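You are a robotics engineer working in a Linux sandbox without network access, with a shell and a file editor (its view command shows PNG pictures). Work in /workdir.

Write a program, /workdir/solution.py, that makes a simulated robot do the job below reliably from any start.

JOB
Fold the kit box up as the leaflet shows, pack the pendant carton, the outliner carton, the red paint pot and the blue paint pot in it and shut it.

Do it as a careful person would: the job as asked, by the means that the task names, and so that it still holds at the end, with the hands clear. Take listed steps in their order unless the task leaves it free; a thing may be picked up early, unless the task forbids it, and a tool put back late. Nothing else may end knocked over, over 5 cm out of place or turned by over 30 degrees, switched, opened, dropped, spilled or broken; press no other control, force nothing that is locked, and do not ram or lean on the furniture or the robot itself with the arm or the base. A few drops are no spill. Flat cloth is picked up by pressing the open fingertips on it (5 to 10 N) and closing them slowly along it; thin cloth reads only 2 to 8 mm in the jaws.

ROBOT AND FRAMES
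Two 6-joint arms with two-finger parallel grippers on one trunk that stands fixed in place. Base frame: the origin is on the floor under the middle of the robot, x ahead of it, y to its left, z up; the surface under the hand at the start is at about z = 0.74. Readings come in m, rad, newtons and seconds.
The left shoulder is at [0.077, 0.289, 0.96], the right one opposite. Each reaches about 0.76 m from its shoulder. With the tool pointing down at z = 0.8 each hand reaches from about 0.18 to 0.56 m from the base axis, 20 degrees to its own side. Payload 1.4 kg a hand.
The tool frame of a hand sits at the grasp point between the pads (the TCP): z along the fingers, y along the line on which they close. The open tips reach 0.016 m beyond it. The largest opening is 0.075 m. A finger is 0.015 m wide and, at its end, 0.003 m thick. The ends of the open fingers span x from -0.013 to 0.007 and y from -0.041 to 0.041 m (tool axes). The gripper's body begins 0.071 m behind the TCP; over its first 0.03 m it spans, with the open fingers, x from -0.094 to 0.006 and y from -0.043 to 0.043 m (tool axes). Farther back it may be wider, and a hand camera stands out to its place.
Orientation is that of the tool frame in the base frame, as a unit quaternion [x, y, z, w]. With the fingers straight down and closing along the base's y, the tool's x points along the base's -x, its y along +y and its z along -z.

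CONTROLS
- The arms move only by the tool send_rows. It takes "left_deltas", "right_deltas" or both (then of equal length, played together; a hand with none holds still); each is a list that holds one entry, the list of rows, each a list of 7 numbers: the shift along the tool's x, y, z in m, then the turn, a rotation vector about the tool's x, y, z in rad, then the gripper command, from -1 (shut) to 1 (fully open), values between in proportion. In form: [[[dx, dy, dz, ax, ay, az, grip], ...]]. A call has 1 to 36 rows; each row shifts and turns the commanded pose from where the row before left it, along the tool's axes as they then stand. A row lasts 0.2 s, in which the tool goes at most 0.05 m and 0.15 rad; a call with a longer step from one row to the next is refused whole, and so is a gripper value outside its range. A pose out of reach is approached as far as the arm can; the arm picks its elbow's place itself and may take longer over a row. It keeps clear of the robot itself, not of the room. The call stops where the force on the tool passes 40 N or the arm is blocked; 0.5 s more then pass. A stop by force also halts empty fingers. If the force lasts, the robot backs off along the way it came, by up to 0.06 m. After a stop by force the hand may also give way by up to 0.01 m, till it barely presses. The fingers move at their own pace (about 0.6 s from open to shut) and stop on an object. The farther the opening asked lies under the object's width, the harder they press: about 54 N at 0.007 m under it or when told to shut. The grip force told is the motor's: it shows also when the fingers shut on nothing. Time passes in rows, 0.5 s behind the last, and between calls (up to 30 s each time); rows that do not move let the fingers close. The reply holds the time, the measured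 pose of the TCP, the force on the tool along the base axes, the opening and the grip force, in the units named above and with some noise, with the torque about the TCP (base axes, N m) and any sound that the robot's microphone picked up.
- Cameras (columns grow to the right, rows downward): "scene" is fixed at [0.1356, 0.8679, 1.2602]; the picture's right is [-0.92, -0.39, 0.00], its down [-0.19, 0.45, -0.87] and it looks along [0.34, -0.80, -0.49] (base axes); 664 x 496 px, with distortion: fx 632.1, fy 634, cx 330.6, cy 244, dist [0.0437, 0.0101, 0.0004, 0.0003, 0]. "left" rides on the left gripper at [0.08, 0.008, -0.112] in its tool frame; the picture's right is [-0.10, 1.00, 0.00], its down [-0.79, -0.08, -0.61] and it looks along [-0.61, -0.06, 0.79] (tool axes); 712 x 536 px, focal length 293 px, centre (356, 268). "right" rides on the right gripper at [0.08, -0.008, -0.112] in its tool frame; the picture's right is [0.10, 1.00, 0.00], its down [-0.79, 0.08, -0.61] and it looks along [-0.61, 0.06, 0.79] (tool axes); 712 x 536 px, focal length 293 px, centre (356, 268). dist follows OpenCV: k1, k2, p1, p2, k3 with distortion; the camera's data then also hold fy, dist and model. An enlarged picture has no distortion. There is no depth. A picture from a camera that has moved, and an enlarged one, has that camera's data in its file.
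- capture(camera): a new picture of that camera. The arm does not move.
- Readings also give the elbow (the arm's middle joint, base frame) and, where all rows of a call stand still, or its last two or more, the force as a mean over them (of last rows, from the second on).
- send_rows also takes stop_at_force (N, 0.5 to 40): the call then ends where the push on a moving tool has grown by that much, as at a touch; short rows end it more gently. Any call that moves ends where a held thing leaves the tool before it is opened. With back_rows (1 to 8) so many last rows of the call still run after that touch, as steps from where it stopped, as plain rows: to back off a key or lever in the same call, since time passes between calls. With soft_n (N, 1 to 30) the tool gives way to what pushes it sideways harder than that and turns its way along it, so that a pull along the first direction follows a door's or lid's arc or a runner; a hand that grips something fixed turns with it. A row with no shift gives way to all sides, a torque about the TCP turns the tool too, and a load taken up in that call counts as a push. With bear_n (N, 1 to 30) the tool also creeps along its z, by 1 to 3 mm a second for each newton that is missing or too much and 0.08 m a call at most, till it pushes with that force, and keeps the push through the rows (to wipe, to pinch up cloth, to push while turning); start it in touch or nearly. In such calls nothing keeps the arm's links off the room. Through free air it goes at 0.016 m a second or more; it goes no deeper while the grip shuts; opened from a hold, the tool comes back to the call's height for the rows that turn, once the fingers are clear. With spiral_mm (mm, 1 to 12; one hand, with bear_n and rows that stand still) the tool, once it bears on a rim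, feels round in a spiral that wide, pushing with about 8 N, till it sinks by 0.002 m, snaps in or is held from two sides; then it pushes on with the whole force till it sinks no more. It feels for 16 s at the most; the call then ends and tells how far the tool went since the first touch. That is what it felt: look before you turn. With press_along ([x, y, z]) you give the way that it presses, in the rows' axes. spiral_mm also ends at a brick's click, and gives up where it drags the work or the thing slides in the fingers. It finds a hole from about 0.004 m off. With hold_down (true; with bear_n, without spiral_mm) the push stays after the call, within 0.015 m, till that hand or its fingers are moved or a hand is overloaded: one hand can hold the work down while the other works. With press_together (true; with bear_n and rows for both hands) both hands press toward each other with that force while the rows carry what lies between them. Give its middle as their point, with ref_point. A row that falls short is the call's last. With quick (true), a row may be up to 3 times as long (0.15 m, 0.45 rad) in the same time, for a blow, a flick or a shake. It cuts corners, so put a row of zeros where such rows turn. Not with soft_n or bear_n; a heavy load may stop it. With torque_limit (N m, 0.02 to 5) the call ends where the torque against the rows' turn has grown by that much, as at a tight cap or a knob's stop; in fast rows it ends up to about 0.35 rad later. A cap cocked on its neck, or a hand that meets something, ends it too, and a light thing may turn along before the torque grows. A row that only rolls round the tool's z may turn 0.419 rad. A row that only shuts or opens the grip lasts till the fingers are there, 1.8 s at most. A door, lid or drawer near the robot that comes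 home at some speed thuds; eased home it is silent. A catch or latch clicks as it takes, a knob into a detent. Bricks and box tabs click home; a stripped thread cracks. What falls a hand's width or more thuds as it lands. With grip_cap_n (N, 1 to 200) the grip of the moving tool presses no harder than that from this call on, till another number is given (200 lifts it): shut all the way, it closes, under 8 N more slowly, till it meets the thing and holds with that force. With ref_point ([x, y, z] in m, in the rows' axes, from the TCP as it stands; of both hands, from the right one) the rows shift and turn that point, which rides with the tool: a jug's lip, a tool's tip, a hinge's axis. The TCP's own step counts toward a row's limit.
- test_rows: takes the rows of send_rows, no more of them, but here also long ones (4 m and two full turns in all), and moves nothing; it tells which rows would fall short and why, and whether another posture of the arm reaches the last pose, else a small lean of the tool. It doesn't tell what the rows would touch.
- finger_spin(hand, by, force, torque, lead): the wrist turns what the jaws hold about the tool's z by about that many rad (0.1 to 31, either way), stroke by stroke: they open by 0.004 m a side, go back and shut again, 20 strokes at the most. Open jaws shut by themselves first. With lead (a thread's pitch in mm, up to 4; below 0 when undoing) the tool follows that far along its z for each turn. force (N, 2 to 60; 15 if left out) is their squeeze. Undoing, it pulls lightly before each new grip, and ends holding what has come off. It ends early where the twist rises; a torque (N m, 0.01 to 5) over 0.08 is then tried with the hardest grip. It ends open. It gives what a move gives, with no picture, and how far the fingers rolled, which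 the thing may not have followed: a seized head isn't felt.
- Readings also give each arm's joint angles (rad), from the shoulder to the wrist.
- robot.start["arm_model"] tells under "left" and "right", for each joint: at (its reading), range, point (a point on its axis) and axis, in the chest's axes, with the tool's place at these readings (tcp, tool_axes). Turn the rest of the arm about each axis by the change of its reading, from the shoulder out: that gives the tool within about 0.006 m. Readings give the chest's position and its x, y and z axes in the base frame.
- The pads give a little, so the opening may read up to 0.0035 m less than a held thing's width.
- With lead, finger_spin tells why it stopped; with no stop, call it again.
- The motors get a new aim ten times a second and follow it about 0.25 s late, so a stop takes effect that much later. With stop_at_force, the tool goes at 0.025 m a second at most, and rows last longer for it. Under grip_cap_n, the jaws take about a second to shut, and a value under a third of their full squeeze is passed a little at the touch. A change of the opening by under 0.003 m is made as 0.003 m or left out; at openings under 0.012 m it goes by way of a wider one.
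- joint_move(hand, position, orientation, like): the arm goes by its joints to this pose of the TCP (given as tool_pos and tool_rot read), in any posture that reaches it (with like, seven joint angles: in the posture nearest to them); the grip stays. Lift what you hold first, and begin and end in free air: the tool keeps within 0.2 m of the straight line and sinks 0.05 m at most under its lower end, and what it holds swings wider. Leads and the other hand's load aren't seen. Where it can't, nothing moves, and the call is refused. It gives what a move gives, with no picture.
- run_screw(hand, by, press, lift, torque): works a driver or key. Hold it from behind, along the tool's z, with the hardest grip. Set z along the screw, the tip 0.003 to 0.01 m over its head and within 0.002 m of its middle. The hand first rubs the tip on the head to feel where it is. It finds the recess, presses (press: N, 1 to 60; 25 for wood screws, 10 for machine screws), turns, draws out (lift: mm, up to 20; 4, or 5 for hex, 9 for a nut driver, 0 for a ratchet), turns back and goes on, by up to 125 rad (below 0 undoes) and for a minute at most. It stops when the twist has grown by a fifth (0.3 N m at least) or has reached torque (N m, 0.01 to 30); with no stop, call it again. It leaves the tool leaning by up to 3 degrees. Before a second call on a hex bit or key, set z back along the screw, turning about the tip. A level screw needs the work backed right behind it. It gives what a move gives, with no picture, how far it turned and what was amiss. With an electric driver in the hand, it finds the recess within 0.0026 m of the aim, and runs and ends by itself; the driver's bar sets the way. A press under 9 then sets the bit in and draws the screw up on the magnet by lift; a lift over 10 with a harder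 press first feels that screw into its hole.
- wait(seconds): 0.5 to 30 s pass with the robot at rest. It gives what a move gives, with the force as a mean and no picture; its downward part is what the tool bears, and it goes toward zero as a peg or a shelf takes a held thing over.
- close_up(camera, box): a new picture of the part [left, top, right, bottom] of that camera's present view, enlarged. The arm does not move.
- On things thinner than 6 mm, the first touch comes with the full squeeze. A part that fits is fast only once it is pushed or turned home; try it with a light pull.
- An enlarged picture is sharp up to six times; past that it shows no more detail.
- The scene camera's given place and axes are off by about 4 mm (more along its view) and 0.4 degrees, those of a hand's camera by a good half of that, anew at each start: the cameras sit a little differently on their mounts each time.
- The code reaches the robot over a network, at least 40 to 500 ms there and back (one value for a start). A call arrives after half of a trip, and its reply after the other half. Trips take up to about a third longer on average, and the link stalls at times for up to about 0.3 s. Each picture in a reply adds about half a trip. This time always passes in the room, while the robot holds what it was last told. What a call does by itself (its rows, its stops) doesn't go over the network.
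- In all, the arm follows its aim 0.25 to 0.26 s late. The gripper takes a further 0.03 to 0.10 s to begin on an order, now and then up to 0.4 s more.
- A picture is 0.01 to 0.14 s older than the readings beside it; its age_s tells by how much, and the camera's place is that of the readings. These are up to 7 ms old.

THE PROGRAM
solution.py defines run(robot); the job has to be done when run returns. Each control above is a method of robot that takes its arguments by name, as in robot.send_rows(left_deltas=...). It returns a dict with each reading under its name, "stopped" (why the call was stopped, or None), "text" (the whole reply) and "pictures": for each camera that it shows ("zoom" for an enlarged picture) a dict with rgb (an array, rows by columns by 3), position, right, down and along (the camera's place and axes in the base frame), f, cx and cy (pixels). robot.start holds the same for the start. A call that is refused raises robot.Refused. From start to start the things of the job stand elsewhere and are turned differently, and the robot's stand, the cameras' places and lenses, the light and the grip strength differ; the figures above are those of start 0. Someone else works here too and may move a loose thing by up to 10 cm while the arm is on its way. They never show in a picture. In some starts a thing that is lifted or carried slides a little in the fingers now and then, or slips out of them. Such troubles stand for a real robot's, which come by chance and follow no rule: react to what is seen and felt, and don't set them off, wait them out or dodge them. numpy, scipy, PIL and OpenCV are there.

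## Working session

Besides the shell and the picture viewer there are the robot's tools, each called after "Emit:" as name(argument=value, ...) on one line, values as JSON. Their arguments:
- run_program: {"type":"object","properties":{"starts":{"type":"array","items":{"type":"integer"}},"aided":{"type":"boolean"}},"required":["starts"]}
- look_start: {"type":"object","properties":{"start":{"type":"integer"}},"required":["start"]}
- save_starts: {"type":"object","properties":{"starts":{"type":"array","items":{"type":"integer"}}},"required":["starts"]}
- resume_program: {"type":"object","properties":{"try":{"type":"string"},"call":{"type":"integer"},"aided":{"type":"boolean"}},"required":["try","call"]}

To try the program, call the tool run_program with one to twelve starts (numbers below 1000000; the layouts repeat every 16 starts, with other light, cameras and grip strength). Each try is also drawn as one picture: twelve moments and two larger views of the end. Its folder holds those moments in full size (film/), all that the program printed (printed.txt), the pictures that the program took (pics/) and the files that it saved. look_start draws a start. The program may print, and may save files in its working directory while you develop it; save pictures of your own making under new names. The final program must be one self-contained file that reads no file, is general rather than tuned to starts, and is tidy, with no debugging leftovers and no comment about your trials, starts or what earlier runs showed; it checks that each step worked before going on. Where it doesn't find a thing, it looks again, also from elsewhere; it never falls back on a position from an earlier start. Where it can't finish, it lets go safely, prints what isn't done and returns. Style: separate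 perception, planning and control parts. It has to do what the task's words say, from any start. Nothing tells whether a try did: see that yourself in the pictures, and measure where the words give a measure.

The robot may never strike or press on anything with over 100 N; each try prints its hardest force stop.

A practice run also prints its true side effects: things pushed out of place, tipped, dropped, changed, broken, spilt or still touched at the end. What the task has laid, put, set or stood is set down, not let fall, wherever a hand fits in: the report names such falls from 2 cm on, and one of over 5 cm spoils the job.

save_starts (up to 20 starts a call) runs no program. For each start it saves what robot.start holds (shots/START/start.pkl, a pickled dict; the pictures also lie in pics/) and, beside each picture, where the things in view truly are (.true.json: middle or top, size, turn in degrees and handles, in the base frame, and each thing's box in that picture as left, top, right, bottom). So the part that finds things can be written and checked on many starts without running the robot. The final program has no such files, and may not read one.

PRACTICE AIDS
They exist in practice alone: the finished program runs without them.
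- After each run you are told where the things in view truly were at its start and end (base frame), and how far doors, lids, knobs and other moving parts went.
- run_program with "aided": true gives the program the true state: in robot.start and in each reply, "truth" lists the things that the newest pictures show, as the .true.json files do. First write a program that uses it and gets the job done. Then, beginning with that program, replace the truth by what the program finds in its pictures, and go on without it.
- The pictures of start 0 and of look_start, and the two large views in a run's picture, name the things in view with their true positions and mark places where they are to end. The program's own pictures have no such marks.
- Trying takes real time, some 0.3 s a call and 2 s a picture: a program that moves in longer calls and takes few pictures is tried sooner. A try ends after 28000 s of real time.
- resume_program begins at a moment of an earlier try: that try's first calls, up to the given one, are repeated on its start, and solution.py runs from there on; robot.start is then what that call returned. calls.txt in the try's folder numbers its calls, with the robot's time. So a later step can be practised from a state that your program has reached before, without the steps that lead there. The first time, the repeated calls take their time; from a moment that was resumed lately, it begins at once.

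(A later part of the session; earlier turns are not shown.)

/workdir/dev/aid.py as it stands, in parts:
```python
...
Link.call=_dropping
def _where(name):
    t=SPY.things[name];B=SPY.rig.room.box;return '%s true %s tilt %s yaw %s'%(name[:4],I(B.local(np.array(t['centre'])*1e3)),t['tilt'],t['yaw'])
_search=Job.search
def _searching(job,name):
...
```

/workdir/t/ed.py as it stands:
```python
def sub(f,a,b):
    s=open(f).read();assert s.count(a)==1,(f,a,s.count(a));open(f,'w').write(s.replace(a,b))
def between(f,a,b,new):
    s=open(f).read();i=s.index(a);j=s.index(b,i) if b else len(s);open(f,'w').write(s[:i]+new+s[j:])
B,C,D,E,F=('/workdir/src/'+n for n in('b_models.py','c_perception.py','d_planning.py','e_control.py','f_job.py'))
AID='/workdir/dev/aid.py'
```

```bash
cd /workdir && python3 - <<'E'
import sys;sys.path.insert(0,'t')
from ed import *
sub(AID,"def _where(name):\n","def _where(name):\n    if name not in SPY.things: return name[:4]\n")
E
for d in runs/083_start8{0,1,2,4,6}; do echo "## $d"; grep -B4 -A3 "passed its limit at 40 N (the reading" $d/log.txt | grep -v "^Trying" | cut -c1-210; done; sed -n 139,237p src/d_planning.py
```

```text
## runs/083_start80
    28 i20: 75/0/19 b62/7 56/8/20 53/6/19 48/9/20
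    lag right [ -2.  22. -32.  21.   5.   1.]
  box [349  49] -14  s+=21 | 68 50 81 77 72 84 78 72 72 72 84 68 76 82
  lever right [ 54 -25] 1 0 36 1.15
STOP 271 stopped in row 4 (right hand): the force on the tool passed its limit at 40 N (the reading
    withdraw     20 i17: 74/0/21
    regain right [ 2. -3. -8.  8. -4.  0.]
  box [345  50] -14  s+=21 | 91[1] 85 87 51 53 87 83 53 51
## runs/083_start81
== lifting the inner (call 254, t 647, real 405)
  slide left 1.00 [-81   0  32] by [ 12 -25]
  box [372  39] -1   | 98[1] 97 95
  lever right [ -12 -130] 1 12 36 1.17
STOP 281 stopped in row 2 (right hand): the force on the tool passed its limit at 40 N (the reading
    withdraw     0 i4: 63/0/17 0.1 -0.5 0.1 0.2 -0.0 0.8 1.6 r-2.2
    regain right [ -2.  -9. -10.   1.  -0.  -2.]
  box [372  40] 0  inner=-0 | 97[1] 98 97
## runs/083_start82
  slide left 1.00 [80  0 32] by [38 28]
  box [373  40] 13   | 95[1] 98 92
  lever left [-56 -50] 1 8 42 1.30
    0 i14: 75/0/21 0.8 1.0 0.7 1.3 0.8 1.6 2.5 r-2.5 b64/14 64/12/24 60/10/25
STOP 207 stopped in row 5 (left hand): the force on the tool passed its limit at 40 N (the readings
    withdraw     20 i17: 75/0/20 b68/11 65/10/24 58/8/24
    regain left [ -3.  17. -51.  51. -26.  -4.]
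  box [375  46] 13  s-=30 | 96[1] 96 98 96
## runs/083_start84
  latch True 93/f89 93/f88 true None None
  slide left 1.00 [76 45 32] by [20 -8]
  box [389  17] -4   | 96[0] 96 96
  lever left [-45 230] 1 0 30 1.00
STOP 739 stopped in row 2 (left hand): the force on the tool passed its limit at 40 N (the readings
    withdraw     -0 i20: 74/0/17 -0.5 -0.1 -0.3 -0.1 -0.1 0.7 1.5 r-2.4
    regain left [ 6. -7. -6. -2.  2. 11.]
  box [388  18] -4  w-=-0 | 95[2] 85 99 66 77 99 85 77 67
## runs/083_start86
  slide left 1.00 [77 45 32] by [ 20 -12]
  box [390  18] -4   | 95[0] 95 97
  lever left [-45 230] 1 0 36 1.20
    0 i20: 75/0/15 0.5 0.3 1.0 0.5 1.3 1.1 2.0 r-2.7 b67/13 66/8/26 49/0/23
STOP 726 stopped in row 2 (left hand): the force on the tool passed its limit at 40 N (the readings
    withdraw     6 i20: 75/0/18 0.5 1.2 1.3 1.0 1.0 1.4 2.1 r-2.8
    regain left [  2. -12.  -9.   5.   2.   4.]
  box [386  20] -4  w-=5 | 95[2] 95 93 90 90 94

@dataclass
class Fold:
    """How a panel is taken. An inset is the way from its crease to the finger that stands on its parent."""
    name: str
    depth: float  # from its crease to its edge
    places: tuple  # along the crease
    first_inset: float
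    far_inset: float  # once the panel is half up
    last: float  # the farthest that it is to be folded
    spare: float = 0.0  # by which the jaws shut farther for that
    squeeze: float = 8.5  # and how hard
    nose: float = 8.0  # the lean with which a pad holds its edge best while it lies flat
    SLACK = 8.0  # between the free finger and the edge

    def span(self, angle, inset):
        return inset + self.depth * cosd(angle)

    def narrowest(self, roll, inset):
        """The opening of the rolled jaws at which they have folded the panel as far as it is to go."""
        return inset * cosd(roll) + self.depth * cosd(self.last - roll)

    def inset(self, angle):
        return min(self.first_inset if angle < 8 else self.far_inset, MAX_OPENING - self.SLACK - self.span(angle, 0))

    def foot(self, box, place, inset):
        pivot, _, out, _ = box.crease(self.name)
        along = box.R[:, :2] @ np.abs(PANELS[self.name].axis)
        return pivot + CARD / 2 * Z + place * along - inset * unit(out * (1, 1, 0))


@dataclass
class Lever:
    """One finger stands on the parent panel; the other takes the panel's edge, and the hand rolls."""
    hand: str
    fold: Fold
    place: float
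    foot: np.ndarray  # where that finger stands
    axis: np.ndarray
    out: np.ndarray
    side: int  # the finger that stands
    lean: float  # along the crease
    press: float = 23.0  # holds the blank on the table
    most: float = 0.0  # largest roll
    score: float = -np.inf

    def turn(self, roll):
        y = -self.side * self.out
        upright = np.stack([np.cross(y, -Z), y, -Z], 1)
        return turn(self.axis, roll) @ turn(self.out, self.lean) @ upright

    def tip(self, opening):
        return fingertip(self.side, opening, -6.0 * np.sign(round(self.turn(0)[2, 0], 2)))

    def cost(self, flat, misses):
        nose, liked = self.side * self.lean, self.fold.nose
        alike = sum(0.25 + 0.3 * (miss.lean == self.lean)
                    for miss in misses if (miss.hand, miss.side) == (self.hand, self.side))
        return alike + (0.6 * (nose < 0) + abs(nose - liked) / (150 if liked else 20) if flat else abs(nose) / 150)


ROLLS = {42: 0.0, 36: 0.1, 30: 0.3, 25: 0.6}  # and their costs


def plan_lever(arms, room, fold, others):
    """The best way to lever a panel up."""
    angle = room.box.angles[fold.name]
    axis, out = (unit(each * (1, 1, 0)) for each in room.box.crease(fold.name)[1:3])
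    feet = {place: fold.foot(room.box, place, (fold.inset(angle) + fold.far_inset) / 2) for place in fold.places}
    span = MAX_OPENING if angle < 8 else 0  # a flat panel is taken from the table
    feet = {place: foot for place, foot in feet.items()
            if room.table.support(np.array([foot, foot + span * out])).min() > 12}
    leans = np.arange(-3, 4) * (4 if angle < 8 else 10)
    best = Lever("", fold, 0, None, axis, out, 0, 0)
    for hand, arm in arms.items() if feet else ():
        levers = [Lever(hand, fold, place, feet[place], axis, out, side, lean)
                  for place, side, lean in itertools.product(feet, (1, -1), leans)]

        def score(roll, opening, height=0.0):
            return ease(arm, room, np.array([lever.foot + height * Z for lever in levers]),
                        np.array([lever.turn(roll) for lever in levers]),
                        np.array([lever.tip(opening) for lever in levers]), opening,
                        None if height else -Lever.press * Z, ignore=family(fold.name), others=others[hand])

        flat = np.minimum(score(-4, MAX_OPENING), score(-4, MAX_OPENING, 45))
        costs = np.array([lever.cost(angle < 8, room.misses) for lever in levers]) + room.whims(len(levers))
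        for roll, cost in ROLLS.items():
            free = np.minimum(flat, np.minimum(score(roll, 62), score(roll, 20)))
            total = free + 0.3 - cost - costs
            total = np.where(free > 0.3, np.where(total > 0.2, total, 0.2 * np.exp(total - 0.2)), free - 9)
            if total.max() > best.score:
                best = replace(levers[total.argmax()], most=roll, score=total.max())
    return best


# --- Folding with two hands: one holds the blank down, the other pushes ------------------

HOLD = 26.0
STANDOFF = 45.0
```

```bash
cd /workdir && ./fin.sh && mkdir -p bak/084 && cp -r src solution.py bak/084/ && diff bak/076/solution.py solution.py
```

```text
2969 lines; longest 120 over 130: 0 over 120: 0
154a155
> SPRUNG = {"front": 52, "top": 28, "inner": 72, "side+": 83, "side-": 83}  # after it was rolled and let go
916a918,927
>     def shows_sprung(self, views, box, loose):
>         """Whether pictures fit a front wall that has sprung open clearly better than a latched one."""
>         before, shares = (self.state, self.covariance), []
>         for angles in (LATCHED, SPRUNG):
>             self.expect(box.folded(angles), 10, 5)
>             shares.append(np.mean(self.explain(views, [name for name in loose if name not in SPRUNG])))
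>             front = self.box().angles["front"]
>             self.adopt(*before)
>         return shares[1] > max(shares[0] + 0.1, self.SURE) and abs(front - SPRUNG["front"]) < 14
> 
2265a2277,2283
>     def latched_or_sprung(self, box, loose=()):
>         """A box that was latched, with its front wall as it is seen now."""
>         views = []
>         for _ in range(2):
>             views.append(self.best_view(box.middle("front"), self.tracker.angles(["front"]), views))
>         return box.folded(SPRUNG if self.tracker.shows_sprung(views, box, loose) else LATCHED)
> 
2483c2501,2502
<         foot = presser.touch_down(rig.room.box.at(*self.box.local(self.press.p)), 6)
---
>         ridge = rig.room.box.at(*self.box.local(self.press.p))
>         foot = presser.touch_down(ridge, 6)
2488c2507
<         if self.latched:  # out of the pinch, the tabs go all the way down
---
>         if self.latched:  # out of the pinch, each push takes the tabs farther down
2489a2509,2511
>             for _ in range(2):
>                 presser.move(*[Goal(foot, force=-30 * Z)] * 6, Goal(foot), Goal(foot + 6 * Z))
>                 foot = presser.touch_down(ridge + 2 * self.box.R[:, 1], 6)
2504c2526
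<         return LATCHED if self.latched else {"front": 52, "top": 25 if pinched else 8, "inner": 72 if pinched else 62}
---
>         return LATCHED if self.latched else SPRUNG if pinched else SPRUNG | {"top": 8, "inner": 62}
2811a2834,2835
>                 if expected.latched and expected.angles["back"] < 10:
>                     expected = self.rig.latched_or_sprung(expected, loose)
2859c2883,2896
<     def folding_steps(self):
---
>     def latching_step(self):
>         return Step("latching the front wall", ROLLING_PLACE, lambda room: plan_latch(self.arms, room),
>                     lambda plan: Latching(self.rig, plan).run(), ("front", "inner"), 84, 84)
> 
>     def carry_out_latched(self, step):
>         """Tabs that were not quite home may slip out while the blank is handled; then they are put back first."""
>         seen = self.rig.latched_or_sprung(self.room.box)
>         if not (seen.latched and self.room.box.latched):
>             self.look_over(seen, ("front",) if seen.latched else ("front", "inner"))
>             self.carry_out(replace(self.latching_step(), needless=84))
>             self.room.start_afresh()
>         self.carry_out(step)
> 
>     def body_steps(self):
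2870,2872c2907,2910
<         steps.append(Step("latching the front wall", ROLLING_PLACE, lambda room: plan_latch(self.arms, room),
<                           lambda plan: Latching(self.rig, plan).run(), ("front", "inner"), 84, 84))
<         wings = ("wing-", "wing+") if self.room.box.lid_right else ("wing+", "wing-")
---
>         return steps + [self.latching_step()]
> 
>     def lid_steps(self):
>         steps, wings = [], ("wing-", "wing+") if self.room.box.lid_right else ("wing+", "wing-")
2876,2877c2914
<         steps.append(self.pushing("raising the lid", SHUTTING_PLACE, plan_lift_lid, {"back": 36, "lid": 0}, 24, 15))
<         return steps
---
>         return steps + [self.pushing("raising the lid", SHUTTING_PLACE, plan_lift_lid, {"back": 36, "lid": 0}, 24, 15)]
2907c2944,2945
<         tasks = [(step.what, partial(self.carry_out, step)) for step in self.folding_steps()]
---
>         tasks = [(step.what, partial(self.carry_out, step)) for step in self.body_steps()]
>         tasks += [(step.what, partial(self.carry_out_latched, step)) for step in self.lid_steps()]
```

Emit:
run_program(starts=[94,95,96,97,98,99,100,101,102,103,104,105])

```text
start 94: the program ran to its end; ended at 2438 s after 966 calls; force stops 0; side effects: none; picture: runs/084_start94/film.png
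truly, at the start (base frame, m): kit box middle [0.343, 0.113, 0.741], turned -29.0 degrees; pendant carton middle [0.319, -0.325, 0.75], turned 14.0 degrees; kit box inside top [0.344, 0.114, 0.743], turned -29.0 degrees; outliner carton middle [0.483, -0.174, 0.75], turned 30.0 degrees; red paint pot middle [0.24, -0.16, 0.752], turned -21.0 degrees; blue paint pot middle [0.243, -0.253, 0.752], turned -8.0 degrees; kit box front wall middle [0.29, 0.018, 0.741], turned to -0.0 degrees (shut 90.0, open 0.0); kit box wall top middle [0.275, -0.008, 0.741], turned to -0.0 degrees (shut 90.0, open 0.0); kit box left front ear middle [0.2, 0.069, 0.741], turned to -0.0 degrees (shut 90.0, open 0.0); kit box inner wall middle [0.261, -0.034, 0.741], turned to -0.0 degrees (shut 90.0, open 0.0); kit box left side middle [0.253, 0.163, 0.741], turned to -0.0 degrees (shut 90.0, open 0.0); kit box right front ear middle [0.38, -0.031, 0.741], turned to -0.0 degrees (shut 90.0, open 0.0); kit box right side middle [0.433, 0.062, 0.741], turned to -0.0 degrees (shut 90.0, open 0.0); kit box back wall middle [0.396, 0.207, 0.741], turned to -0.0 degrees (shut 90.0, open 0.0); kit box left back ear middle [0.306, 0.257, 0.741], turned to 0.0 degrees (shut 90.0, open 0.0); kit box right back ear middle [0.485, 0.156, 0.741], turned to 0.0 degrees (shut 90.0, open 0.0)
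truly, at the end (base frame, m): kit box middle [0.37, 0.015, 0.741], turned -2.0 degrees; kit box left back ear middle [0.325, 0.095, 0.768], turned to 89.7 degrees (shut 90.0, open 0.0); kit box back wall middle [0.372, 0.098, 0.768], turned to 87.8 degrees (shut 90.0, open 0.0); kit box wall top middle [0.367, -0.063, 0.795], turned to 88.9 degrees (shut 90.0, open 0.0); kit box front wall middle [0.367, -0.066, 0.768], turned to 89.5 degrees (shut 90.0, open 0.0); kit box inner wall middle [0.367, -0.059, 0.768], turned to 90.3 degrees (shut 90.0, open 0.0); kit box lid flap middle [0.368, -0.055, 0.766], turned to 85.1 degrees (shut 90.0, open 0.0); kit box lid middle [0.37, 0.022, 0.791], turned to 94.7 degrees (shut 90.0, open 0.0); kit box left lid wing middle [0.3, 0.022, 0.771], turned to 94.8 degrees (shut 90.0, open 0.0); kit box left side middle [0.293, 0.018, 0.768], turned to 89.7 degrees (shut 90.0, open 0.0); kit box right side middle [0.446, 0.013, 0.768], turned to 89.7 degrees (shut 90.0, open 0.0)
truly, parts that move: kit box front wall turns from 90 (shut) to 0 (open) degrees: -0 at the start, -0.3 to 90.6 on the way, 89.5 at the end; kit box wall top turns from 90 (shut) to 0 (open) degrees: -0 at the start, -0.6 to 91.3 on the way, 88.9 at the end; kit box left front ear turns from 90 (shut) to 0 (open) degrees: -0 at the start, -7.1 to 146.6 on the way, 89.6 at the end; kit box inner wall turns from 90 (shut) to 0 (open) degrees: -0 at the start, -0.1 to 123.7 on the way, 90.3 at the end; kit box left side turns from 90 (shut) to 0 (open) degrees: -0 at the start, -0 to 138.1 on the way, 89.7 at the end; kit box right front ear turns from 90 (shut) to 0 (open) degrees: -0 at the start, -7.1 to 151 on the way, 89.6 at the end; kit box right side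 turns from 90 (shut) to 0 (open) degrees: -0 at the start, -0 to 138.1 on the way, 89.7 at the end; kit box back wall turns from 90 (shut) to 0 (open) degrees: -0 at the start, -1.4 to 90.5 on the way, 87.8 at the end
The box is folded, packed and shut.

start 95: the program ran to its end; ended at 2667 s after 1013 calls; force stops 0; side effects: none; picture: runs/084_start95/film.png
truly, at the start (base frame, m): kit box middle [0.491, 0.007, 0.741], turned -23.0 degrees; pendant carton middle [0.368, -0.182, 0.75], turned -115.0 degrees; kit box inside top [0.492, 0.009, 0.743], turned -23.0 degrees; outliner carton middle [0.358, -0.311, 0.75], turned -156.0 degrees; red paint pot middle [0.659, -0.175, 0.752], turned -70.0 degrees; blue paint pot middle [0.579, -0.286, 0.752], turned 83.0 degrees; kit box left front ear middle [0.354, -0.052, 0.741], turned to -0.0 degrees (shut 90.0, open 0.0); kit box left side middle [0.396, 0.047, 0.741], turned to -0.0 degrees (shut 90.0, open 0.0); kit box inner wall middle [0.426, -0.147, 0.741], turned to 0.0 degrees (shut 90.0, open 0.0); kit box wall top middle [0.437, -0.12, 0.741], turned to -0.0 degrees (shut 90.0, open 0.0); kit box front wall middle [0.449, -0.092, 0.741], turned to -0.0 degrees (shut 90.0, open 0.0); kit box left back ear middle [0.438, 0.146, 0.741], turned to 0.0 degrees (shut 90.0, open 0.0); kit box right front ear middle [0.544, -0.132, 0.741], turned to -0.0 degrees (shut 90.0, open 0.0); kit box back wall middle [0.533, 0.107, 0.741], turned to -0.0 degrees (shut 90.0, open 0.0); kit box left lid wing middle [0.49, 0.241, 0.741], turned to 0.0 degrees (shut 90.0, open 0.0); kit box right side middle [0.586, -0.033, 0.741], turned to -0.0 degrees (shut 90.0, open 0.0)
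truly, at the end (base frame, m): kit box back wall middle [0.372, 0.099, 0.768], turned to 87.8 degrees (shut 90.0, open 0.0); kit box wall top middle [0.367, -0.062, 0.794], turned to 91.4 degrees (shut 90.0, open 0.0); kit box front wall middle [0.367, -0.065, 0.768], turned to 89.5 degrees (shut 90.0, open 0.0); kit box inner wall middle [0.368, -0.058, 0.768], turned to 87.8 degrees (shut 90.0, open 0.0); kit box lid flap middle [0.368, -0.053, 0.766], turned to 85.1 degrees (shut 90.0, open 0.0); kit box lid middle [0.37, 0.024, 0.791], turned to 94.7 degrees (shut 90.0, open 0.0); kit box left lid wing middle [0.3, 0.023, 0.771], turned to 95.8 degrees (shut 90.0, open 0.0); kit box left side middle [0.293, 0.019, 0.768], turned to 89.7 degrees (shut 90.0, open 0.0); kit box right side middle [0.446, 0.015, 0.768], turned to 89.7 degrees (shut 90.0, open 0.0); cream rosebud middle [0.5, 0.689, 0.806], turned -90.0 degrees
truly, parts that move: kit box left front ear turns from 90 (shut) to 0 (open) degrees: -0 at the start, -5.6 to 146.9 on the way, 89.6 at the end; kit box left side turns from 90 (shut) to 0 (open) degrees: -0 at the start, -0 to 137.4 on the way, 89.7 at the end; kit box inner wall turns from 90 (shut) to 0 (open) degrees: 0 at the start, 0 to 123.8 on the way, 87.8 at the end; kit box wall top turns from 90 (shut) to 0 (open) degrees: -0 at the start, -1.7 to 93.8 on the way, 91.4 at the end; kit box front wall turns from 90 (shut) to 0 (open) degrees: -0 at the start, -0.4 to 92 on the way, 89.5 at the end; kit box left back ear turns from 90 (shut) to 0 (open) degrees: 0 at the start, -5.6 to 155.7 on the way, 89.5 at the end; kit box right front ear turns from 90 (shut) to 0 (open) degrees: -0 at the start, -5 to 148.2 on the way, 89.6 at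 the end; kit box back wall turns from 90 (shut) to 0 (open) degrees: -0 at the start, -1.5 to 90.5 on the way, 87.8 at the end
The box is folded, packed and shut.

start 96: the program ran to its end; ended at 2561 s after 1062 calls; force stops 0; side effects: none; picture: runs/084_start96/film.png
truly, at the start (base frame, m): kit box middle [0.39, 0.134, 0.741], turned -17.0 degrees; pendant carton middle [0.564, -0.222, 0.75], turned -150.0 degrees; kit box inside top [0.391, 0.136, 0.743], turned -17.0 degrees; outliner carton middle [0.446, -0.129, 0.75], turned -173.0 degrees; red paint pot middle [0.59, -0.005, 0.752], turned 13.0 degrees; blue paint pot middle [0.33, -0.154, 0.752], turned -10.0 degrees; kit box left side middle [0.292, 0.164, 0.741], turned to -0.0 degrees (shut 90.0, open 0.0); kit box left front ear middle [0.261, 0.061, 0.741], turned to -0.0 degrees (shut 90.0, open 0.0); kit box front wall middle [0.359, 0.031, 0.741], turned to -0.0 degrees (shut 90.0, open 0.0); kit box wall top middle [0.35, 0.002, 0.741], turned to -0.0 degrees (shut 90.0, open 0.0); kit box inner wall middle [0.342, -0.026, 0.741], turned to -0.0 degrees (shut 90.0, open 0.0); kit box left back ear middle [0.323, 0.267, 0.741], turned to 0.0 degrees (shut 90.0, open 0.0); kit box back wall middle [0.422, 0.238, 0.741], turned to -0.0 degrees (shut 90.0, open 0.0); kit box right side middle [0.489, 0.104, 0.741], turned to -0.0 degrees (shut 90.0, open 0.0); kit box right front ear middle [0.458, 0.002, 0.741], turned to -0.0 degrees (shut 90.0, open 0.0); kit box right back ear middle [0.52, 0.207, 0.741], turned to 0.0 degrees (shut 90.0, open 0.0)
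truly, at the end (base frame, m): kit box middle [0.373, 0.017, 0.741], turned 0.0 degrees; kit box left back ear middle [0.327, 0.096, 0.768], turned to 89.5 degrees (shut 90.0, open 0.0); kit box back wall middle [0.374, 0.1, 0.768], turned to 87.8 degrees (shut 90.0, open 0.0); kit box wall top middle [0.373, -0.061, 0.794], turned to 91.6 degrees (shut 90.0, open 0.0); kit box front wall middle [0.373, -0.064, 0.768], turned to 89.5 degrees (shut 90.0, open 0.0); kit box inner wall middle [0.373, -0.057, 0.768], turned to 87.6 degrees (shut 90.0, open 0.0); kit box lid flap middle [0.373, -0.053, 0.766], turned to 85.1 degrees (shut 90.0, open 0.0); kit box lid middle [0.373, 0.024, 0.791], turned to 94.7 degrees (shut 90.0, open 0.0); kit box left lid wing middle [0.304, 0.023, 0.771], turned to 96.3 degrees (shut 90.0, open 0.0); kit box left side middle [0.297, 0.018, 0.768], turned to 89.7 degrees (shut 90.0, open 0.0); kit box right side middle [0.45, 0.017, 0.768], turned to 89.7 degrees (shut 90.0, open 0.0)
truly, parts that move: kit box left side turns from 90 (shut) to 0 (open) degrees: -0 at the start, -0 to 137.1 on the way, 89.7 at the end; kit box left front ear turns from 90 (shut) to 0 (open) degrees: -0 at the start, -5.2 to 157.6 on the way, 89.6 at the end; kit box front wall turns from 90 (shut) to 0 (open) degrees: -0 at the start, -0.3 to 92.1 on the way, 89.5 at the end; kit box wall top turns from 90 (shut) to 0 (open) degrees: -0 at the start, -0.1 to 93.9 on the way, 91.6 at the end; kit box inner wall turns from 90 (shut) to 0 (open) degrees: -0 at the start, -0 to 124.4 on the way, 87.6 at the end; kit box left back ear turns from 90 (shut) to 0 (open) degrees: 0 at the start, -5.2 to 151.8 on the way, 89.5 at the end; kit box back wall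 turns from 90 (shut) to 0 (open) degrees: -0 at the start, -1.6 to 90.5 on the way, 87.8 at the end; kit box right side turns from 90 (shut) to 0 (open) degrees: -0 at the start, -0 to 136.4 on the way, 89.7 at the end
The box is folded, packed and shut.

start 97: the program ran to its end; ended at 2352 s after 967 calls; force stops 0; side effects: none; picture: runs/084_start97/film.png
truly, at the start (base frame, m): kit box middle [0.444, -0.022, 0.741], turned 3.0 degrees; pendant carton middle [0.312, -0.241, 0.75], turned 121.0 degrees; kit box inside top [0.444, -0.02, 0.743], turned 3.0 degrees; outliner carton middle [0.489, -0.314, 0.75], turned 147.0 degrees; red paint pot middle [0.315, -0.37, 0.752], turned -9.0 degrees; blue paint pot middle [0.598, -0.253, 0.752], turned -165.0 degrees; kit box left side middle [0.341, -0.027, 0.741], turned to -0.0 degrees (shut 90.0, open 0.0); kit box left back ear middle [0.336, 0.08, 0.741], turned to 0.0 degrees (shut 90.0, open 0.0); kit box left front ear middle [0.347, -0.135, 0.741], turned to -0.0 degrees (shut 90.0, open 0.0); kit box back wall middle [0.438, 0.086, 0.741], turned to -0.0 degrees (shut 90.0, open 0.0); kit box left lid wing middle [0.341, 0.188, 0.741], turned to 0.0 degrees (shut 90.0, open 0.0); kit box front wall middle [0.45, -0.13, 0.741], turned to -0.0 degrees (shut 90.0, open 0.0); kit box inner wall middle [0.453, -0.189, 0.741], turned to -0.0 degrees (shut 90.0, open 0.0); kit box wall top middle [0.451, -0.16, 0.741], turned to -0.0 degrees (shut 90.0, open 0.0); kit box lid middle [0.433, 0.189, 0.741], turned to 0.0 degrees (shut 90.0, open 0.0); kit box right side middle [0.547, -0.017, 0.741], turned to -0.0 degrees (shut 90.0, open 0.0)
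truly, at the end (base frame, m): kit box middle [0.368, 0.022, 0.741], turned 0.0 degrees; kit box left back ear middle [0.32, 0.1, 0.768], turned to 89.5 degrees (shut 90.0, open 0.0); kit box back wall middle [0.367, 0.105, 0.768], turned to 87.8 degrees (shut 90.0, open 0.0); kit box wall top middle [0.368, -0.057, 0.795], turned to 87.5 degrees (shut 90.0, open 0.0); kit box front wall middle [0.368, -0.06, 0.768], turned to 89.5 degrees (shut 90.0, open 0.0); kit box inner wall middle [0.368, -0.053, 0.769], turned to 91.7 degrees (shut 90.0, open 0.0); kit box lid middle [0.368, 0.029, 0.791], turned to 94.7 degrees (shut 90.0, open 0.0); kit box left lid wing middle [0.299, 0.026, 0.771], turned to 98.2 degrees (shut 90.0, open 0.0); kit box left side middle [0.291, 0.021, 0.768], turned to 89.7 degrees (shut 90.0, open 0.0); kit box right side middle [0.444, 0.023, 0.768], turned to 89.7 degrees (shut 90.0, open 0.0); cream rosebud middle [0.45, 0.689, 0.806], turned -90.0 degrees; red rosebud middle [0.531, 0.69, 0.806], turned -90.0 degrees
truly, parts that move: kit box left side turns from 90 (shut) to 0 (open) degrees: -0 at the start, -0 to 136.9 on the way, 89.7 at the end; kit box left back ear turns from 90 (shut) to 0 (open) degrees: 0 at the start, -4.7 to 150.6 on the way, 89.5 at the end; kit box left front ear turns from 90 (shut) to 0 (open) degrees: -0 at the start, -4.7 to 144 on the way, 89.6 at the end; kit box back wall turns from 90 (shut) to 0 (open) degrees: -0 at the start, -1.6 to 90.5 on the way, 87.8 at the end; kit box left lid wing turns from 90 (shut) to 0 (open) degrees: 0 at the start, 0 to 164.7 on the way, 98.2 at the end; kit box front wall turns from 90 (shut) to 0 (open) degrees: -0 at the start, -0.2 to 92.9 on the way, 89.5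 at the end; kit box inner wall turns from 90 (shut) to 0 (open) degrees: -0 at the start, -0 to 130.2 on the way, 91.7 at the end; kit box wall top turns from 90 (shut) to 0 (open) degrees: -0 at the start, -1.3 to 90 on the way, 87.5 at the end
The box is folded, packed and shut.

start 98: the program ran to its end; ended at 2522 s after 1053 calls; force stops 0; side effects: none; picture: runs/084_start98/film.png
truly, at the start (base frame, m): kit box middle [0.353, 0.021, 0.741], turned 6.0 degrees; pendant carton middle [0.511, -0.253, 0.75], turned -118.0 degrees; kit box inside top [0.353, 0.023, 0.743], turned 6.0 degrees; outliner carton middle [0.425, -0.324, 0.75], turned 69.0 degrees; red paint pot middle [0.3, -0.248, 0.752], turned 129.0 degrees; blue paint pot middle [0.24, -0.404, 0.752], turned -111.0 degrees; kit box left side middle [0.25, 0.01, 0.741], turned to -0.0 degrees (shut 90.0, open 0.0); kit box left back ear middle [0.239, 0.117, 0.741], turned to 0.0 degrees (shut 90.0, open 0.0); kit box left front ear middle [0.263, -0.097, 0.741], turned to -0.0 degrees (shut 90.0, open 0.0); kit box back wall middle [0.341, 0.129, 0.741], turned to -0.0 degrees (shut 90.0, open 0.0); kit box front wall middle [0.365, -0.086, 0.741], turned to -0.0 degrees (shut 90.0, open 0.0); kit box wall top middle [0.368, -0.116, 0.741], turned to -0.0 degrees (shut 90.0, open 0.0); kit box right side middle [0.455, 0.033, 0.741], turned to -0.0 degrees (shut 90.0, open 0.0); kit box inner wall middle [0.372, -0.145, 0.741], turned to -0.0 degrees (shut 90.0, open 0.0); kit box right back ear middle [0.443, 0.14, 0.741], turned to 0.0 degrees (shut 90.0, open 0.0); kit box right front ear middle [0.467, -0.074, 0.741], turned to -0.0 degrees (shut 90.0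, open 0.0)
truly, at the end (base frame, m): kit box back wall middle [0.374, 0.1, 0.768], turned to 87.8 degrees (shut 90.0, open 0.0); kit box wall top middle [0.369, -0.061, 0.795], turned to 86.8 degrees (shut 90.0, open 0.0); kit box front wall middle [0.369, -0.064, 0.768], turned to 89.5 degrees (shut 90.0, open 0.0); kit box inner wall middle [0.369, -0.057, 0.769], turned to 92.4 degrees (shut 90.0, open 0.0); kit box lid flap middle [0.369, -0.053, 0.766], turned to 85.1 degrees (shut 90.0, open 0.0); kit box lid middle [0.372, 0.024, 0.791], turned to 94.7 degrees (shut 90.0, open 0.0); kit box left lid wing middle [0.301, 0.024, 0.771], turned to 94.5 degrees (shut 90.0, open 0.0); kit box left side middle [0.295, 0.02, 0.768], turned to 89.7 degrees (shut 90.0, open 0.0); kit box right side middle [0.448, 0.015, 0.768], turned to 89.7 degrees (shut 90.0, open 0.0); leaflet middle [0.657, 0.148, 0.873], turned -83.0 degrees
truly, parts that move: kit box left side turns from 90 (shut) to 0 (open) degrees: -0 at the start, -0 to 139.4 on the way, 89.7 at the end; kit box left back ear turns from 90 (shut) to 0 (open) degrees: 0 at the start, -9.8 to 149.6 on the way, 89.5 at the end; kit box left front ear turns from 90 (shut) to 0 (open) degrees: -0 at the start, -9.8 to 156.2 on the way, 89.6 at the end; kit box back wall turns from 90 (shut) to 0 (open) degrees: -0 at the start, -1.1 to 90.5 on the way, 87.8 at the end; kit box front wall turns from 90 (shut) to 0 (open) degrees: -0 at the start, -0.3 to 91.4 on the way, 89.5 at the end; kit box wall top turns from 90 (shut) to 0 (open) degrees: -0 at the start, -0.1 to 89.4 on the way, 86.8 at the end; kit box right side turns from 90 (shut) to 0 (open) degrees: -0 at the start, -0 to 137.8 on the way,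 89.7 at the end; kit box inner wall turns from 90 (shut) to 0 (open) degrees: -0 at the start, -0.1 to 121.9 on the way, 92.4 at the end
Trying again: the left arm did not get through: row 4 (row 4: the arm would meet the robot's body; short by 0.008 m and 0.0 rad)
Trying again: the blue paint pot is not in the jaws
The box is folded, packed and shut.

start 99: the program ran to its end; ended at 3081 s after 1194 calls; force stops 1, the hardest at 40 N; side effects: none; picture: runs/084_start99/film.png
truly, at the start (base frame, m): kit box middle [0.476, 0.111, 0.741], turned 11.0 degrees; pendant carton middle [0.465, -0.229, 0.75], turned 135.0 degrees; kit box inside top [0.475, 0.112, 0.743], turned 11.0 degrees; outliner carton middle [0.503, -0.137, 0.75], turned 15.0 degrees; red paint pot middle [0.488, -0.309, 0.752], turned -92.0 degrees; blue paint pot middle [0.64, -0.234, 0.752], turned -90.0 degrees; kit box left side middle [0.374, 0.092, 0.741], turned to -0.0 degrees (shut 90.0, open 0.0); kit box left front ear middle [0.394, -0.014, 0.741], turned to -0.0 degrees (shut 90.0, open 0.0); kit box left back ear middle [0.354, 0.197, 0.741], turned to 0.0 degrees (shut 90.0, open 0.0); kit box front wall middle [0.496, 0.004, 0.741], turned to -0.0 degrees (shut 90.0, open 0.0); kit box back wall middle [0.455, 0.217, 0.741], turned to -0.0 degrees (shut 90.0, open 0.0); kit box wall top middle [0.501, -0.025, 0.741], turned to -0.0 degrees (shut 90.0, open 0.0); kit box left lid wing middle [0.345, 0.304, 0.741], turned to 0.0 degrees (shut 90.0, open 0.0); kit box inner wall middle [0.507, -0.054, 0.741], turned to -0.0 degrees (shut 90.0, open 0.0); kit box lid middle [0.436, 0.318, 0.741], turned to 0.0 degrees (shut 90.0, open 0.0); kit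 box right side middle [0.577, 0.13, 0.741], turned to -0.0 degrees (shut 90.0, open 0.0)
truly, at the end (base frame, m): kit box middle [0.366, 0.017, 0.741], turned 0.0 degrees; kit box left back ear middle [0.32, 0.096, 0.768], turned to 89.6 degrees (shut 90.0, open 0.0); kit box back wall middle [0.367, 0.1, 0.768], turned to 87.8 degrees (shut 90.0, open 0.0); kit box wall top middle [0.366, -0.061, 0.795], turned to 86.3 degrees (shut 90.0, open 0.0); kit box front wall middle [0.365, -0.064, 0.768], turned to 89.5 degrees (shut 90.0, open 0.0); kit box inner wall middle [0.366, -0.057, 0.769], turned to 92.9 degrees (shut 90.0, open 0.0); kit box lid flap middle [0.366, -0.053, 0.766], turned to 85.1 degrees (shut 90.0, open 0.0); kit box lid middle [0.366, 0.025, 0.791], turned to 94.7 degrees (shut 90.0, open 0.0); kit box left lid wing middle [0.294, 0.023, 0.771], turned to 88.1 degrees (shut 90.0, open 0.0); kit box left side middle [0.29, 0.018, 0.768], turned to 89.7 degrees (shut 90.0, open 0.0); kit box right side middle [0.443, 0.017, 0.768], turned to 89.7 degrees (shut 90.0, open 0.0)
truly, parts that move: kit box left side turns from 90 (shut) to 0 (open) degrees: -0 at the start, -0 to 136.1 on the way, 89.7 at the end; kit box left front ear turns from 90 (shut) to 0 (open) degrees: -0 at the start, -3.1 to 155 on the way, 89.6 at the end; kit box left back ear turns from 90 (shut) to 0 (open) degrees: 0 at the start, -3.1 to 153.3 on the way, 89.6 at the end; kit box front wall turns from 90 (shut) to 0 (open) degrees: -0 at the start, -0.2 to 92 on the way, 89.5 at the end; kit box back wall turns from 90 (shut) to 0 (open) degrees: -0 at the start, -1.5 to 90.5 on the way, 87.8 at the end; kit box wall top turns from 90 (shut) to 0 (open) degrees: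 -0 at the start, -0.1 to 87.8 on the way, 86.3 at the end; kit box left lid wing turns from 90 (shut) to 0 (open) degrees: 0 at the start, 0 to 151.9 on the way, 88.1 at the end; kit box inner wall turns from 90 (shut) to 0 (open) degrees: -0 at the start, -0.1 to 122.3 on the way, 92.9 at the end
Trying again: the right arm did not get through: row 1 (row 1: the arm would meet the robot's body; short by 0.009 m and 0.07 rad)
Trying again: the left arm did not get through: stopped in row 4 (left hand): the force on the tool passed its limit at 40 N (the readings are from after the stop); the commanded pose is now the measured one
Trying again: the right hand cannot reach where it has to go
The box is folded, packed and shut.

start 100: the program ran to its end; ended at 2597 s after 1061 calls; force stops 1, the hardest at 40 N; side effects: none; picture: runs/084_start100/film.png
truly, at the start (base frame, m): kit box middle [0.327, 0.16, 0.741], turned -4.0 degrees; pendant carton middle [0.49, 0.003, 0.75], turned 132.0 degrees; kit box inside top [0.327, 0.162, 0.743], turned -4.0 degrees; outliner carton middle [0.422, -0.104, 0.75], turned 100.0 degrees; red paint pot middle [0.301, -0.139, 0.752], turned -104.0 degrees; blue paint pot middle [0.543, -0.153, 0.752], turned 22.0 degrees; kit box inner wall middle [0.317, -0.007, 0.741], turned to -0.0 degrees (shut 90.0, open 0.0); kit box wall top middle [0.319, 0.022, 0.741], turned to -0.0 degrees (shut 90.0, open 0.0); kit box left side middle [0.224, 0.167, 0.741], turned to -0.0 degrees (shut 90.0, open 0.0); kit box left front ear middle [0.218, 0.059, 0.741], turned to -0.0 degrees (shut 90.0, open 0.0); kit box front wall middle [0.321, 0.052, 0.741], turned to -0.0 degrees (shut 90.0, open 0.0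); kit box back wall middle [0.334, 0.268, 0.741], turned to -0.0 degrees (shut 90.0, open 0.0); kit box left back ear middle [0.231, 0.274, 0.741], turned to 0.0 degrees (shut 90.0, open 0.0); kit box right side middle [0.43, 0.154, 0.741], turned to -0.0 degrees (shut 90.0, open 0.0); kit box right front ear middle [0.423, 0.046, 0.741], turned to -0.0 degrees (shut 90.0, open 0.0); kit box right back ear middle [0.437, 0.261, 0.741], turned to 0.0 degrees (shut 90.0, open 0.0)
truly, at the end (base frame, m): kit box middle [0.375, 0.02, 0.741], turned -1.0 degrees; kit box left back ear middle [0.328, 0.099, 0.768], turned to 89.5 degrees (shut 90.0, open 0.0); kit box back wall middle [0.376, 0.103, 0.768], turned to 87.8 degrees (shut 90.0, open 0.0); kit box wall top middle [0.374, -0.058, 0.794], turned to 91.6 degrees (shut 90.0, open 0.0); kit box front wall middle [0.374, -0.061, 0.768], turned to 89.5 degrees (shut 90.0, open 0.0); kit box inner wall middle [0.374, -0.054, 0.768], turned to 87.7 degrees (shut 90.0, open 0.0); kit box lid flap middle [0.374, -0.05, 0.767], turned to 85.3 degrees (shut 90.0, open 0.0); kit box lid middle [0.375, 0.028, 0.791], turned to 94.4 degrees (shut 90.0, open 0.0); kit box left lid wing middle [0.305, 0.026, 0.771], turned to 96.2 degrees (shut 90.0, open 0.0); kit box left side middle [0.298, 0.021, 0.768], turned to 89.7 degrees (shut 90.0, open 0.0); kit box right side middle [0.452, 0.02, 0.768], turned to 89.7 degrees (shut 90.0, open 0.0)
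truly, parts that move: kit box inner wall turns from 90 (shut) to 0 (open) degrees: -0 at the start, -0.1 to 124.3 on the way, 87.7 at the end; kit box wall top turns from 90 (shut) to 0 (open) degrees: -0 at the start, -0.1 to 94.1 on the way, 91.6 at the end; kit box left side turns from 90 (shut) to 0 (open) degrees: -0 at the start, -0 to 139.1 on the way, 89.7 at the end; kit box left front ear turns from 90 (shut) to 0 (open) degrees: -0 at the start, -9.3 to 144.4 on the way, 89.6 at the end; kit box front wall turns from 90 (shut) to 0 (open) degrees: -0 at the start, -0.3 to 92.6 on the way, 89.5 at the end; kit box back wall turns from 90 (shut) to 0 (open) degrees: -0 at the start, -1.2 to 90.5 on the way, 87.8 at the end; kit box left back ear turns from 90 (shut) to 0 (open) degrees: 0 at the start, -9.3 to 152 on the way, 89.5 at the end; kit box right side turns from 90 (shut) to 0 (open) degrees: -0 at the start, -0 to 138.7 on the way, 89.7 at the end
Trying again: the left arm did not get through: stopped in row 4 (left hand): the force on the tool passed its limit at 40 N (the readings are from after the stop); the commanded pose is now the measured one
Trying again: the red paint pot is not in the jaws
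The box is folded, packed and shut.

start 101: the program ran to its end; ended at 2537 s after 1004 calls; force stops 0; side effects: none; picture: runs/084_start101/film.png
truly, at the start (base frame, m): kit box middle [0.489, 0.15, 0.741], turned 12.0 degrees; pendant carton middle [0.624, -0.257, 0.75], turned 83.0 degrees; kit box inside top [0.489, 0.151, 0.743], turned 12.0 degrees; outliner carton middle [0.482, -0.213, 0.75], turned 164.0 degrees; red paint pot middle [0.315, -0.049, 0.752], turned -123.0 degrees; blue paint pot middle [0.298, -0.151, 0.752], turned -107.0 degrees; kit box left side middle [0.388, 0.129, 0.741], turned to -0.0 degrees (shut 90.0, open 0.0); kit box left front ear middle [0.41, 0.023, 0.741], turned to -0.0 degrees (shut 90.0, open 0.0); kit box left back ear middle [0.367, 0.234, 0.741], turned to 0.0 degrees (shut 90.0, open 0.0); kit box front wall middle [0.511, 0.043, 0.741], turned to -0.0 degrees (shut 90.0, open 0.0); kit box back wall middle [0.467, 0.256, 0.741], turned to -0.0 degrees (shut 90.0, open 0.0); kit box wall top middle [0.517, 0.014, 0.741], turned to -0.0 degrees (shut 90.0, open 0.0); kit box inner wall middle [0.523, -0.015, 0.741], turned to -0.0 degrees (shut 90.0, open 0.0); kit box left lid wing middle [0.356, 0.341, 0.741], turned to 0.0 degrees (shut 90.0, open 0.0); kit box right side middle [0.59, 0.17, 0.741], turned to -0.0 degrees (shut 90.0, open 0.0); kit box lid middle [0.447, 0.356, 0.741], turned to 0.0 degrees (shut 90.0, open 0.0)
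truly, at the end (base frame, m): kit box middle [0.369, 0.014, 0.741], turned 0.0 degrees; kit box left back ear middle [0.322, 0.092, 0.768], turned to 89.5 degrees (shut 90.0, open 0.0); kit box back wall middle [0.37, 0.096, 0.768], turned to 87.8 degrees (shut 90.0, open 0.0); kit box wall top middle [0.369, -0.065, 0.795], turned to 88.1 degrees (shut 90.0, open 0.0); kit box front wall middle [0.369, -0.068, 0.768], turned to 89.5 degrees (shut 90.0, open 0.0); kit box inner wall middle [0.369, -0.061, 0.769], turned to 91.1 degrees (shut 90.0, open 0.0); kit box lid middle [0.369, 0.021, 0.791], turned to 94.7 degrees (shut 90.0, open 0.0); kit box left lid wing middle [0.299, 0.019, 0.771], turned to 96.3 degrees (shut 90.0, open 0.0); kit box left side middle [0.292, 0.014, 0.768], turned to 89.7 degrees (shut 90.0, open 0.0); kit box right side middle [0.446, 0.013, 0.768], turned to 89.7 degrees (shut 90.0, open 0.0)
truly, parts that move: kit box left side turns from 90 (shut) to 0 (open) degrees: -0 at the start, -0 to 136.4 on the way, 89.7 at the end; kit box left front ear turns from 90 (shut) to 0 (open) degrees: -0 at the start, -3.7 to 145.4 on the way, 89.6 at the end; kit box left back ear turns from 90 (shut) to 0 (open) degrees: 0 at the start, -3.7 to 160.1 on the way, 89.5 at the end; kit box front wall turns from 90 (shut) to 0 (open) degrees: -0 at the start, -0.3 to 92.9 on the way, 89.5 at the end; kit box back wall turns from 90 (shut) to 0 (open) degrees: -0 at the start, -1.3 to 90.5 on the way, 87.8 at the end; kit box wall top turns from 90 (shut) to 0 (open) degrees: -0 at the start, -0.9 to 90.7 on the way, 88.1 at the end; kit box inner wall turns from 90 (shut) to 0 (open) degrees: -0 at the start, -0 to 129.4 on the way, 91.1 at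 the end; kit box left lid wing turns from 90 (shut) to 0 (open) degrees: 0 at the start, 0 to 161.3 on the way, 96.3 at the end
The box is folded, packed and shut.

start 102: the program ran to its end; ended at 2462 s after 1004 calls; force stops 1, the hardest at 40 N; side effects: none; picture: runs/084_start102/film.png
truly, at the start (base frame, m): kit box middle [0.419, 0.052, 0.741], turned 30.0 degrees; pendant carton middle [0.592, -0.243, 0.75], turned -132.0 degrees; kit box inside top [0.418, 0.054, 0.743], turned 30.0 degrees; outliner carton middle [0.389, -0.195, 0.75], turned -139.0 degrees; red paint pot middle [0.241, -0.331, 0.752], turned 29.0 degrees; blue paint pot middle [0.491, -0.184, 0.752], turned -90.0 degrees; kit box left back ear middle [0.275, 0.093, 0.741], turned to 0.0 degrees (shut 90.0, open 0.0); kit box left side middle [0.329, 0.0, 0.741], turned to -0.0 degrees (shut 90.0, open 0.0); kit box left front ear middle [0.383, -0.093, 0.741], turned to -0.0 degrees (shut 90.0, open 0.0); kit box back wall middle [0.364, 0.146, 0.741], turned to -0.0 degrees (shut 90.0, open 0.0); kit box left lid wing middle [0.231, 0.191, 0.741], turned to 0.0 degrees (shut 90.0, open 0.0); kit box lid middle [0.312, 0.235, 0.741], turned to -0.0 degrees (shut 90.0, open 0.0); kit box inner wall middle [0.503, -0.093, 0.741], turned to -0.0 degrees (shut 90.0, open 0.0); kit box front wall middle [0.473, -0.041, 0.741], turned to -0.0 degrees (shut 90.0, open 0.0); kit box wall top middle [0.488, -0.067, 0.741], turned to -0.0 degrees (shut 90.0, open 0.0); kit box right back ear middle [0.454, 0.197, 0.741], turned to 0.0 degrees (shut 90.0, open 0.0)
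truly, at the end (base frame, m): kit box middle [0.371, 0.014, 0.741], turned -1.0 degrees; kit box left back ear middle [0.325, 0.093, 0.768], turned to 89.5 degrees (shut 90.0, open 0.0); kit box back wall middle [0.372, 0.096, 0.768], turned to 87.8 degrees (shut 90.0, open 0.0); kit box wall top middle [0.37, -0.065, 0.795], turned to 88.1 degrees (shut 90.0, open 0.0); kit box front wall middle [0.37, -0.068, 0.768], turned to 89.5 degrees (shut 90.0, open 0.0); kit box inner wall middle [0.37, -0.061, 0.769], turned to 91.1 degrees (shut 90.0, open 0.0); kit box lid flap middle [0.37, -0.057, 0.766], turned to 85.1 degrees (shut 90.0, open 0.0); kit box lid middle [0.371, 0.021, 0.791], turned to 94.7 degrees (shut 90.0, open 0.0); kit box left lid wing middle [0.302, 0.019, 0.771], turned to 97.3 degrees (shut 90.0, open 0.0); kit box left side middle [0.294, 0.015, 0.768], turned to 89.7 degrees (shut 90.0, open 0.0); kit box right side middle [0.447, 0.013, 0.768], turned to 89.7 degrees (shut 90.0, open 0.0); cream rosebud middle [0.45, 0.689, 0.806], turned -90.0 degrees; red rosebud middle [0.531, 0.69, 0.806], turned -90.0 degrees
truly, parts that move: kit box left back ear turns from 90 (shut) to 0 (open) degrees: 0 at the start, -8.2 to 143.8 on the way, 89.5 at the end; kit box left side turns from 90 (shut) to 0 (open) degrees: -0 at the start, -0 to 138.6 on the way, 89.7 at the end; kit box left front ear turns from 90 (shut) to 0 (open) degrees: -0 at the start, -8.2 to 143.7 on the way, 89.6 at the end; kit box back wall turns from 90 (shut) to 0 (open) degrees: -0 at the start, -1.4 to 90.5 on the way, 87.8 at the end; kit box left lid wing turns from 90 (shut) to 0 (open) degrees: 0 at the start, 0 to 163.1 on the way, 97.3 at the end; kit box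 lid turns from 90 (shut) to 0 (open) degrees: -0 at the start, -0.4 to 94.7 on the way, 94.7 at the end; kit box inner wall turns from 90 (shut) to 0 (open) degrees: -0 at the start, -0.1 to 123.7 on the way, 91.1 at the end; kit box front wall turns from 90 (shut) to 0 (open) degrees: -0 at the start, -0.3 to 90.6 on the way, 89.5 at the end
Trying again: the left arm did not get through: stopped in row 5 (left hand): the force on the tool passed its limit at 40 N (the readings are from after the stop); the commanded pose is now the measured one
The box is folded, packed and shut.

start 103: the program ran to its end; ended at 2643 s after 1079 calls; force stops 1, the hardest at 40 N; side effects: none; picture: runs/084_start103/film.png
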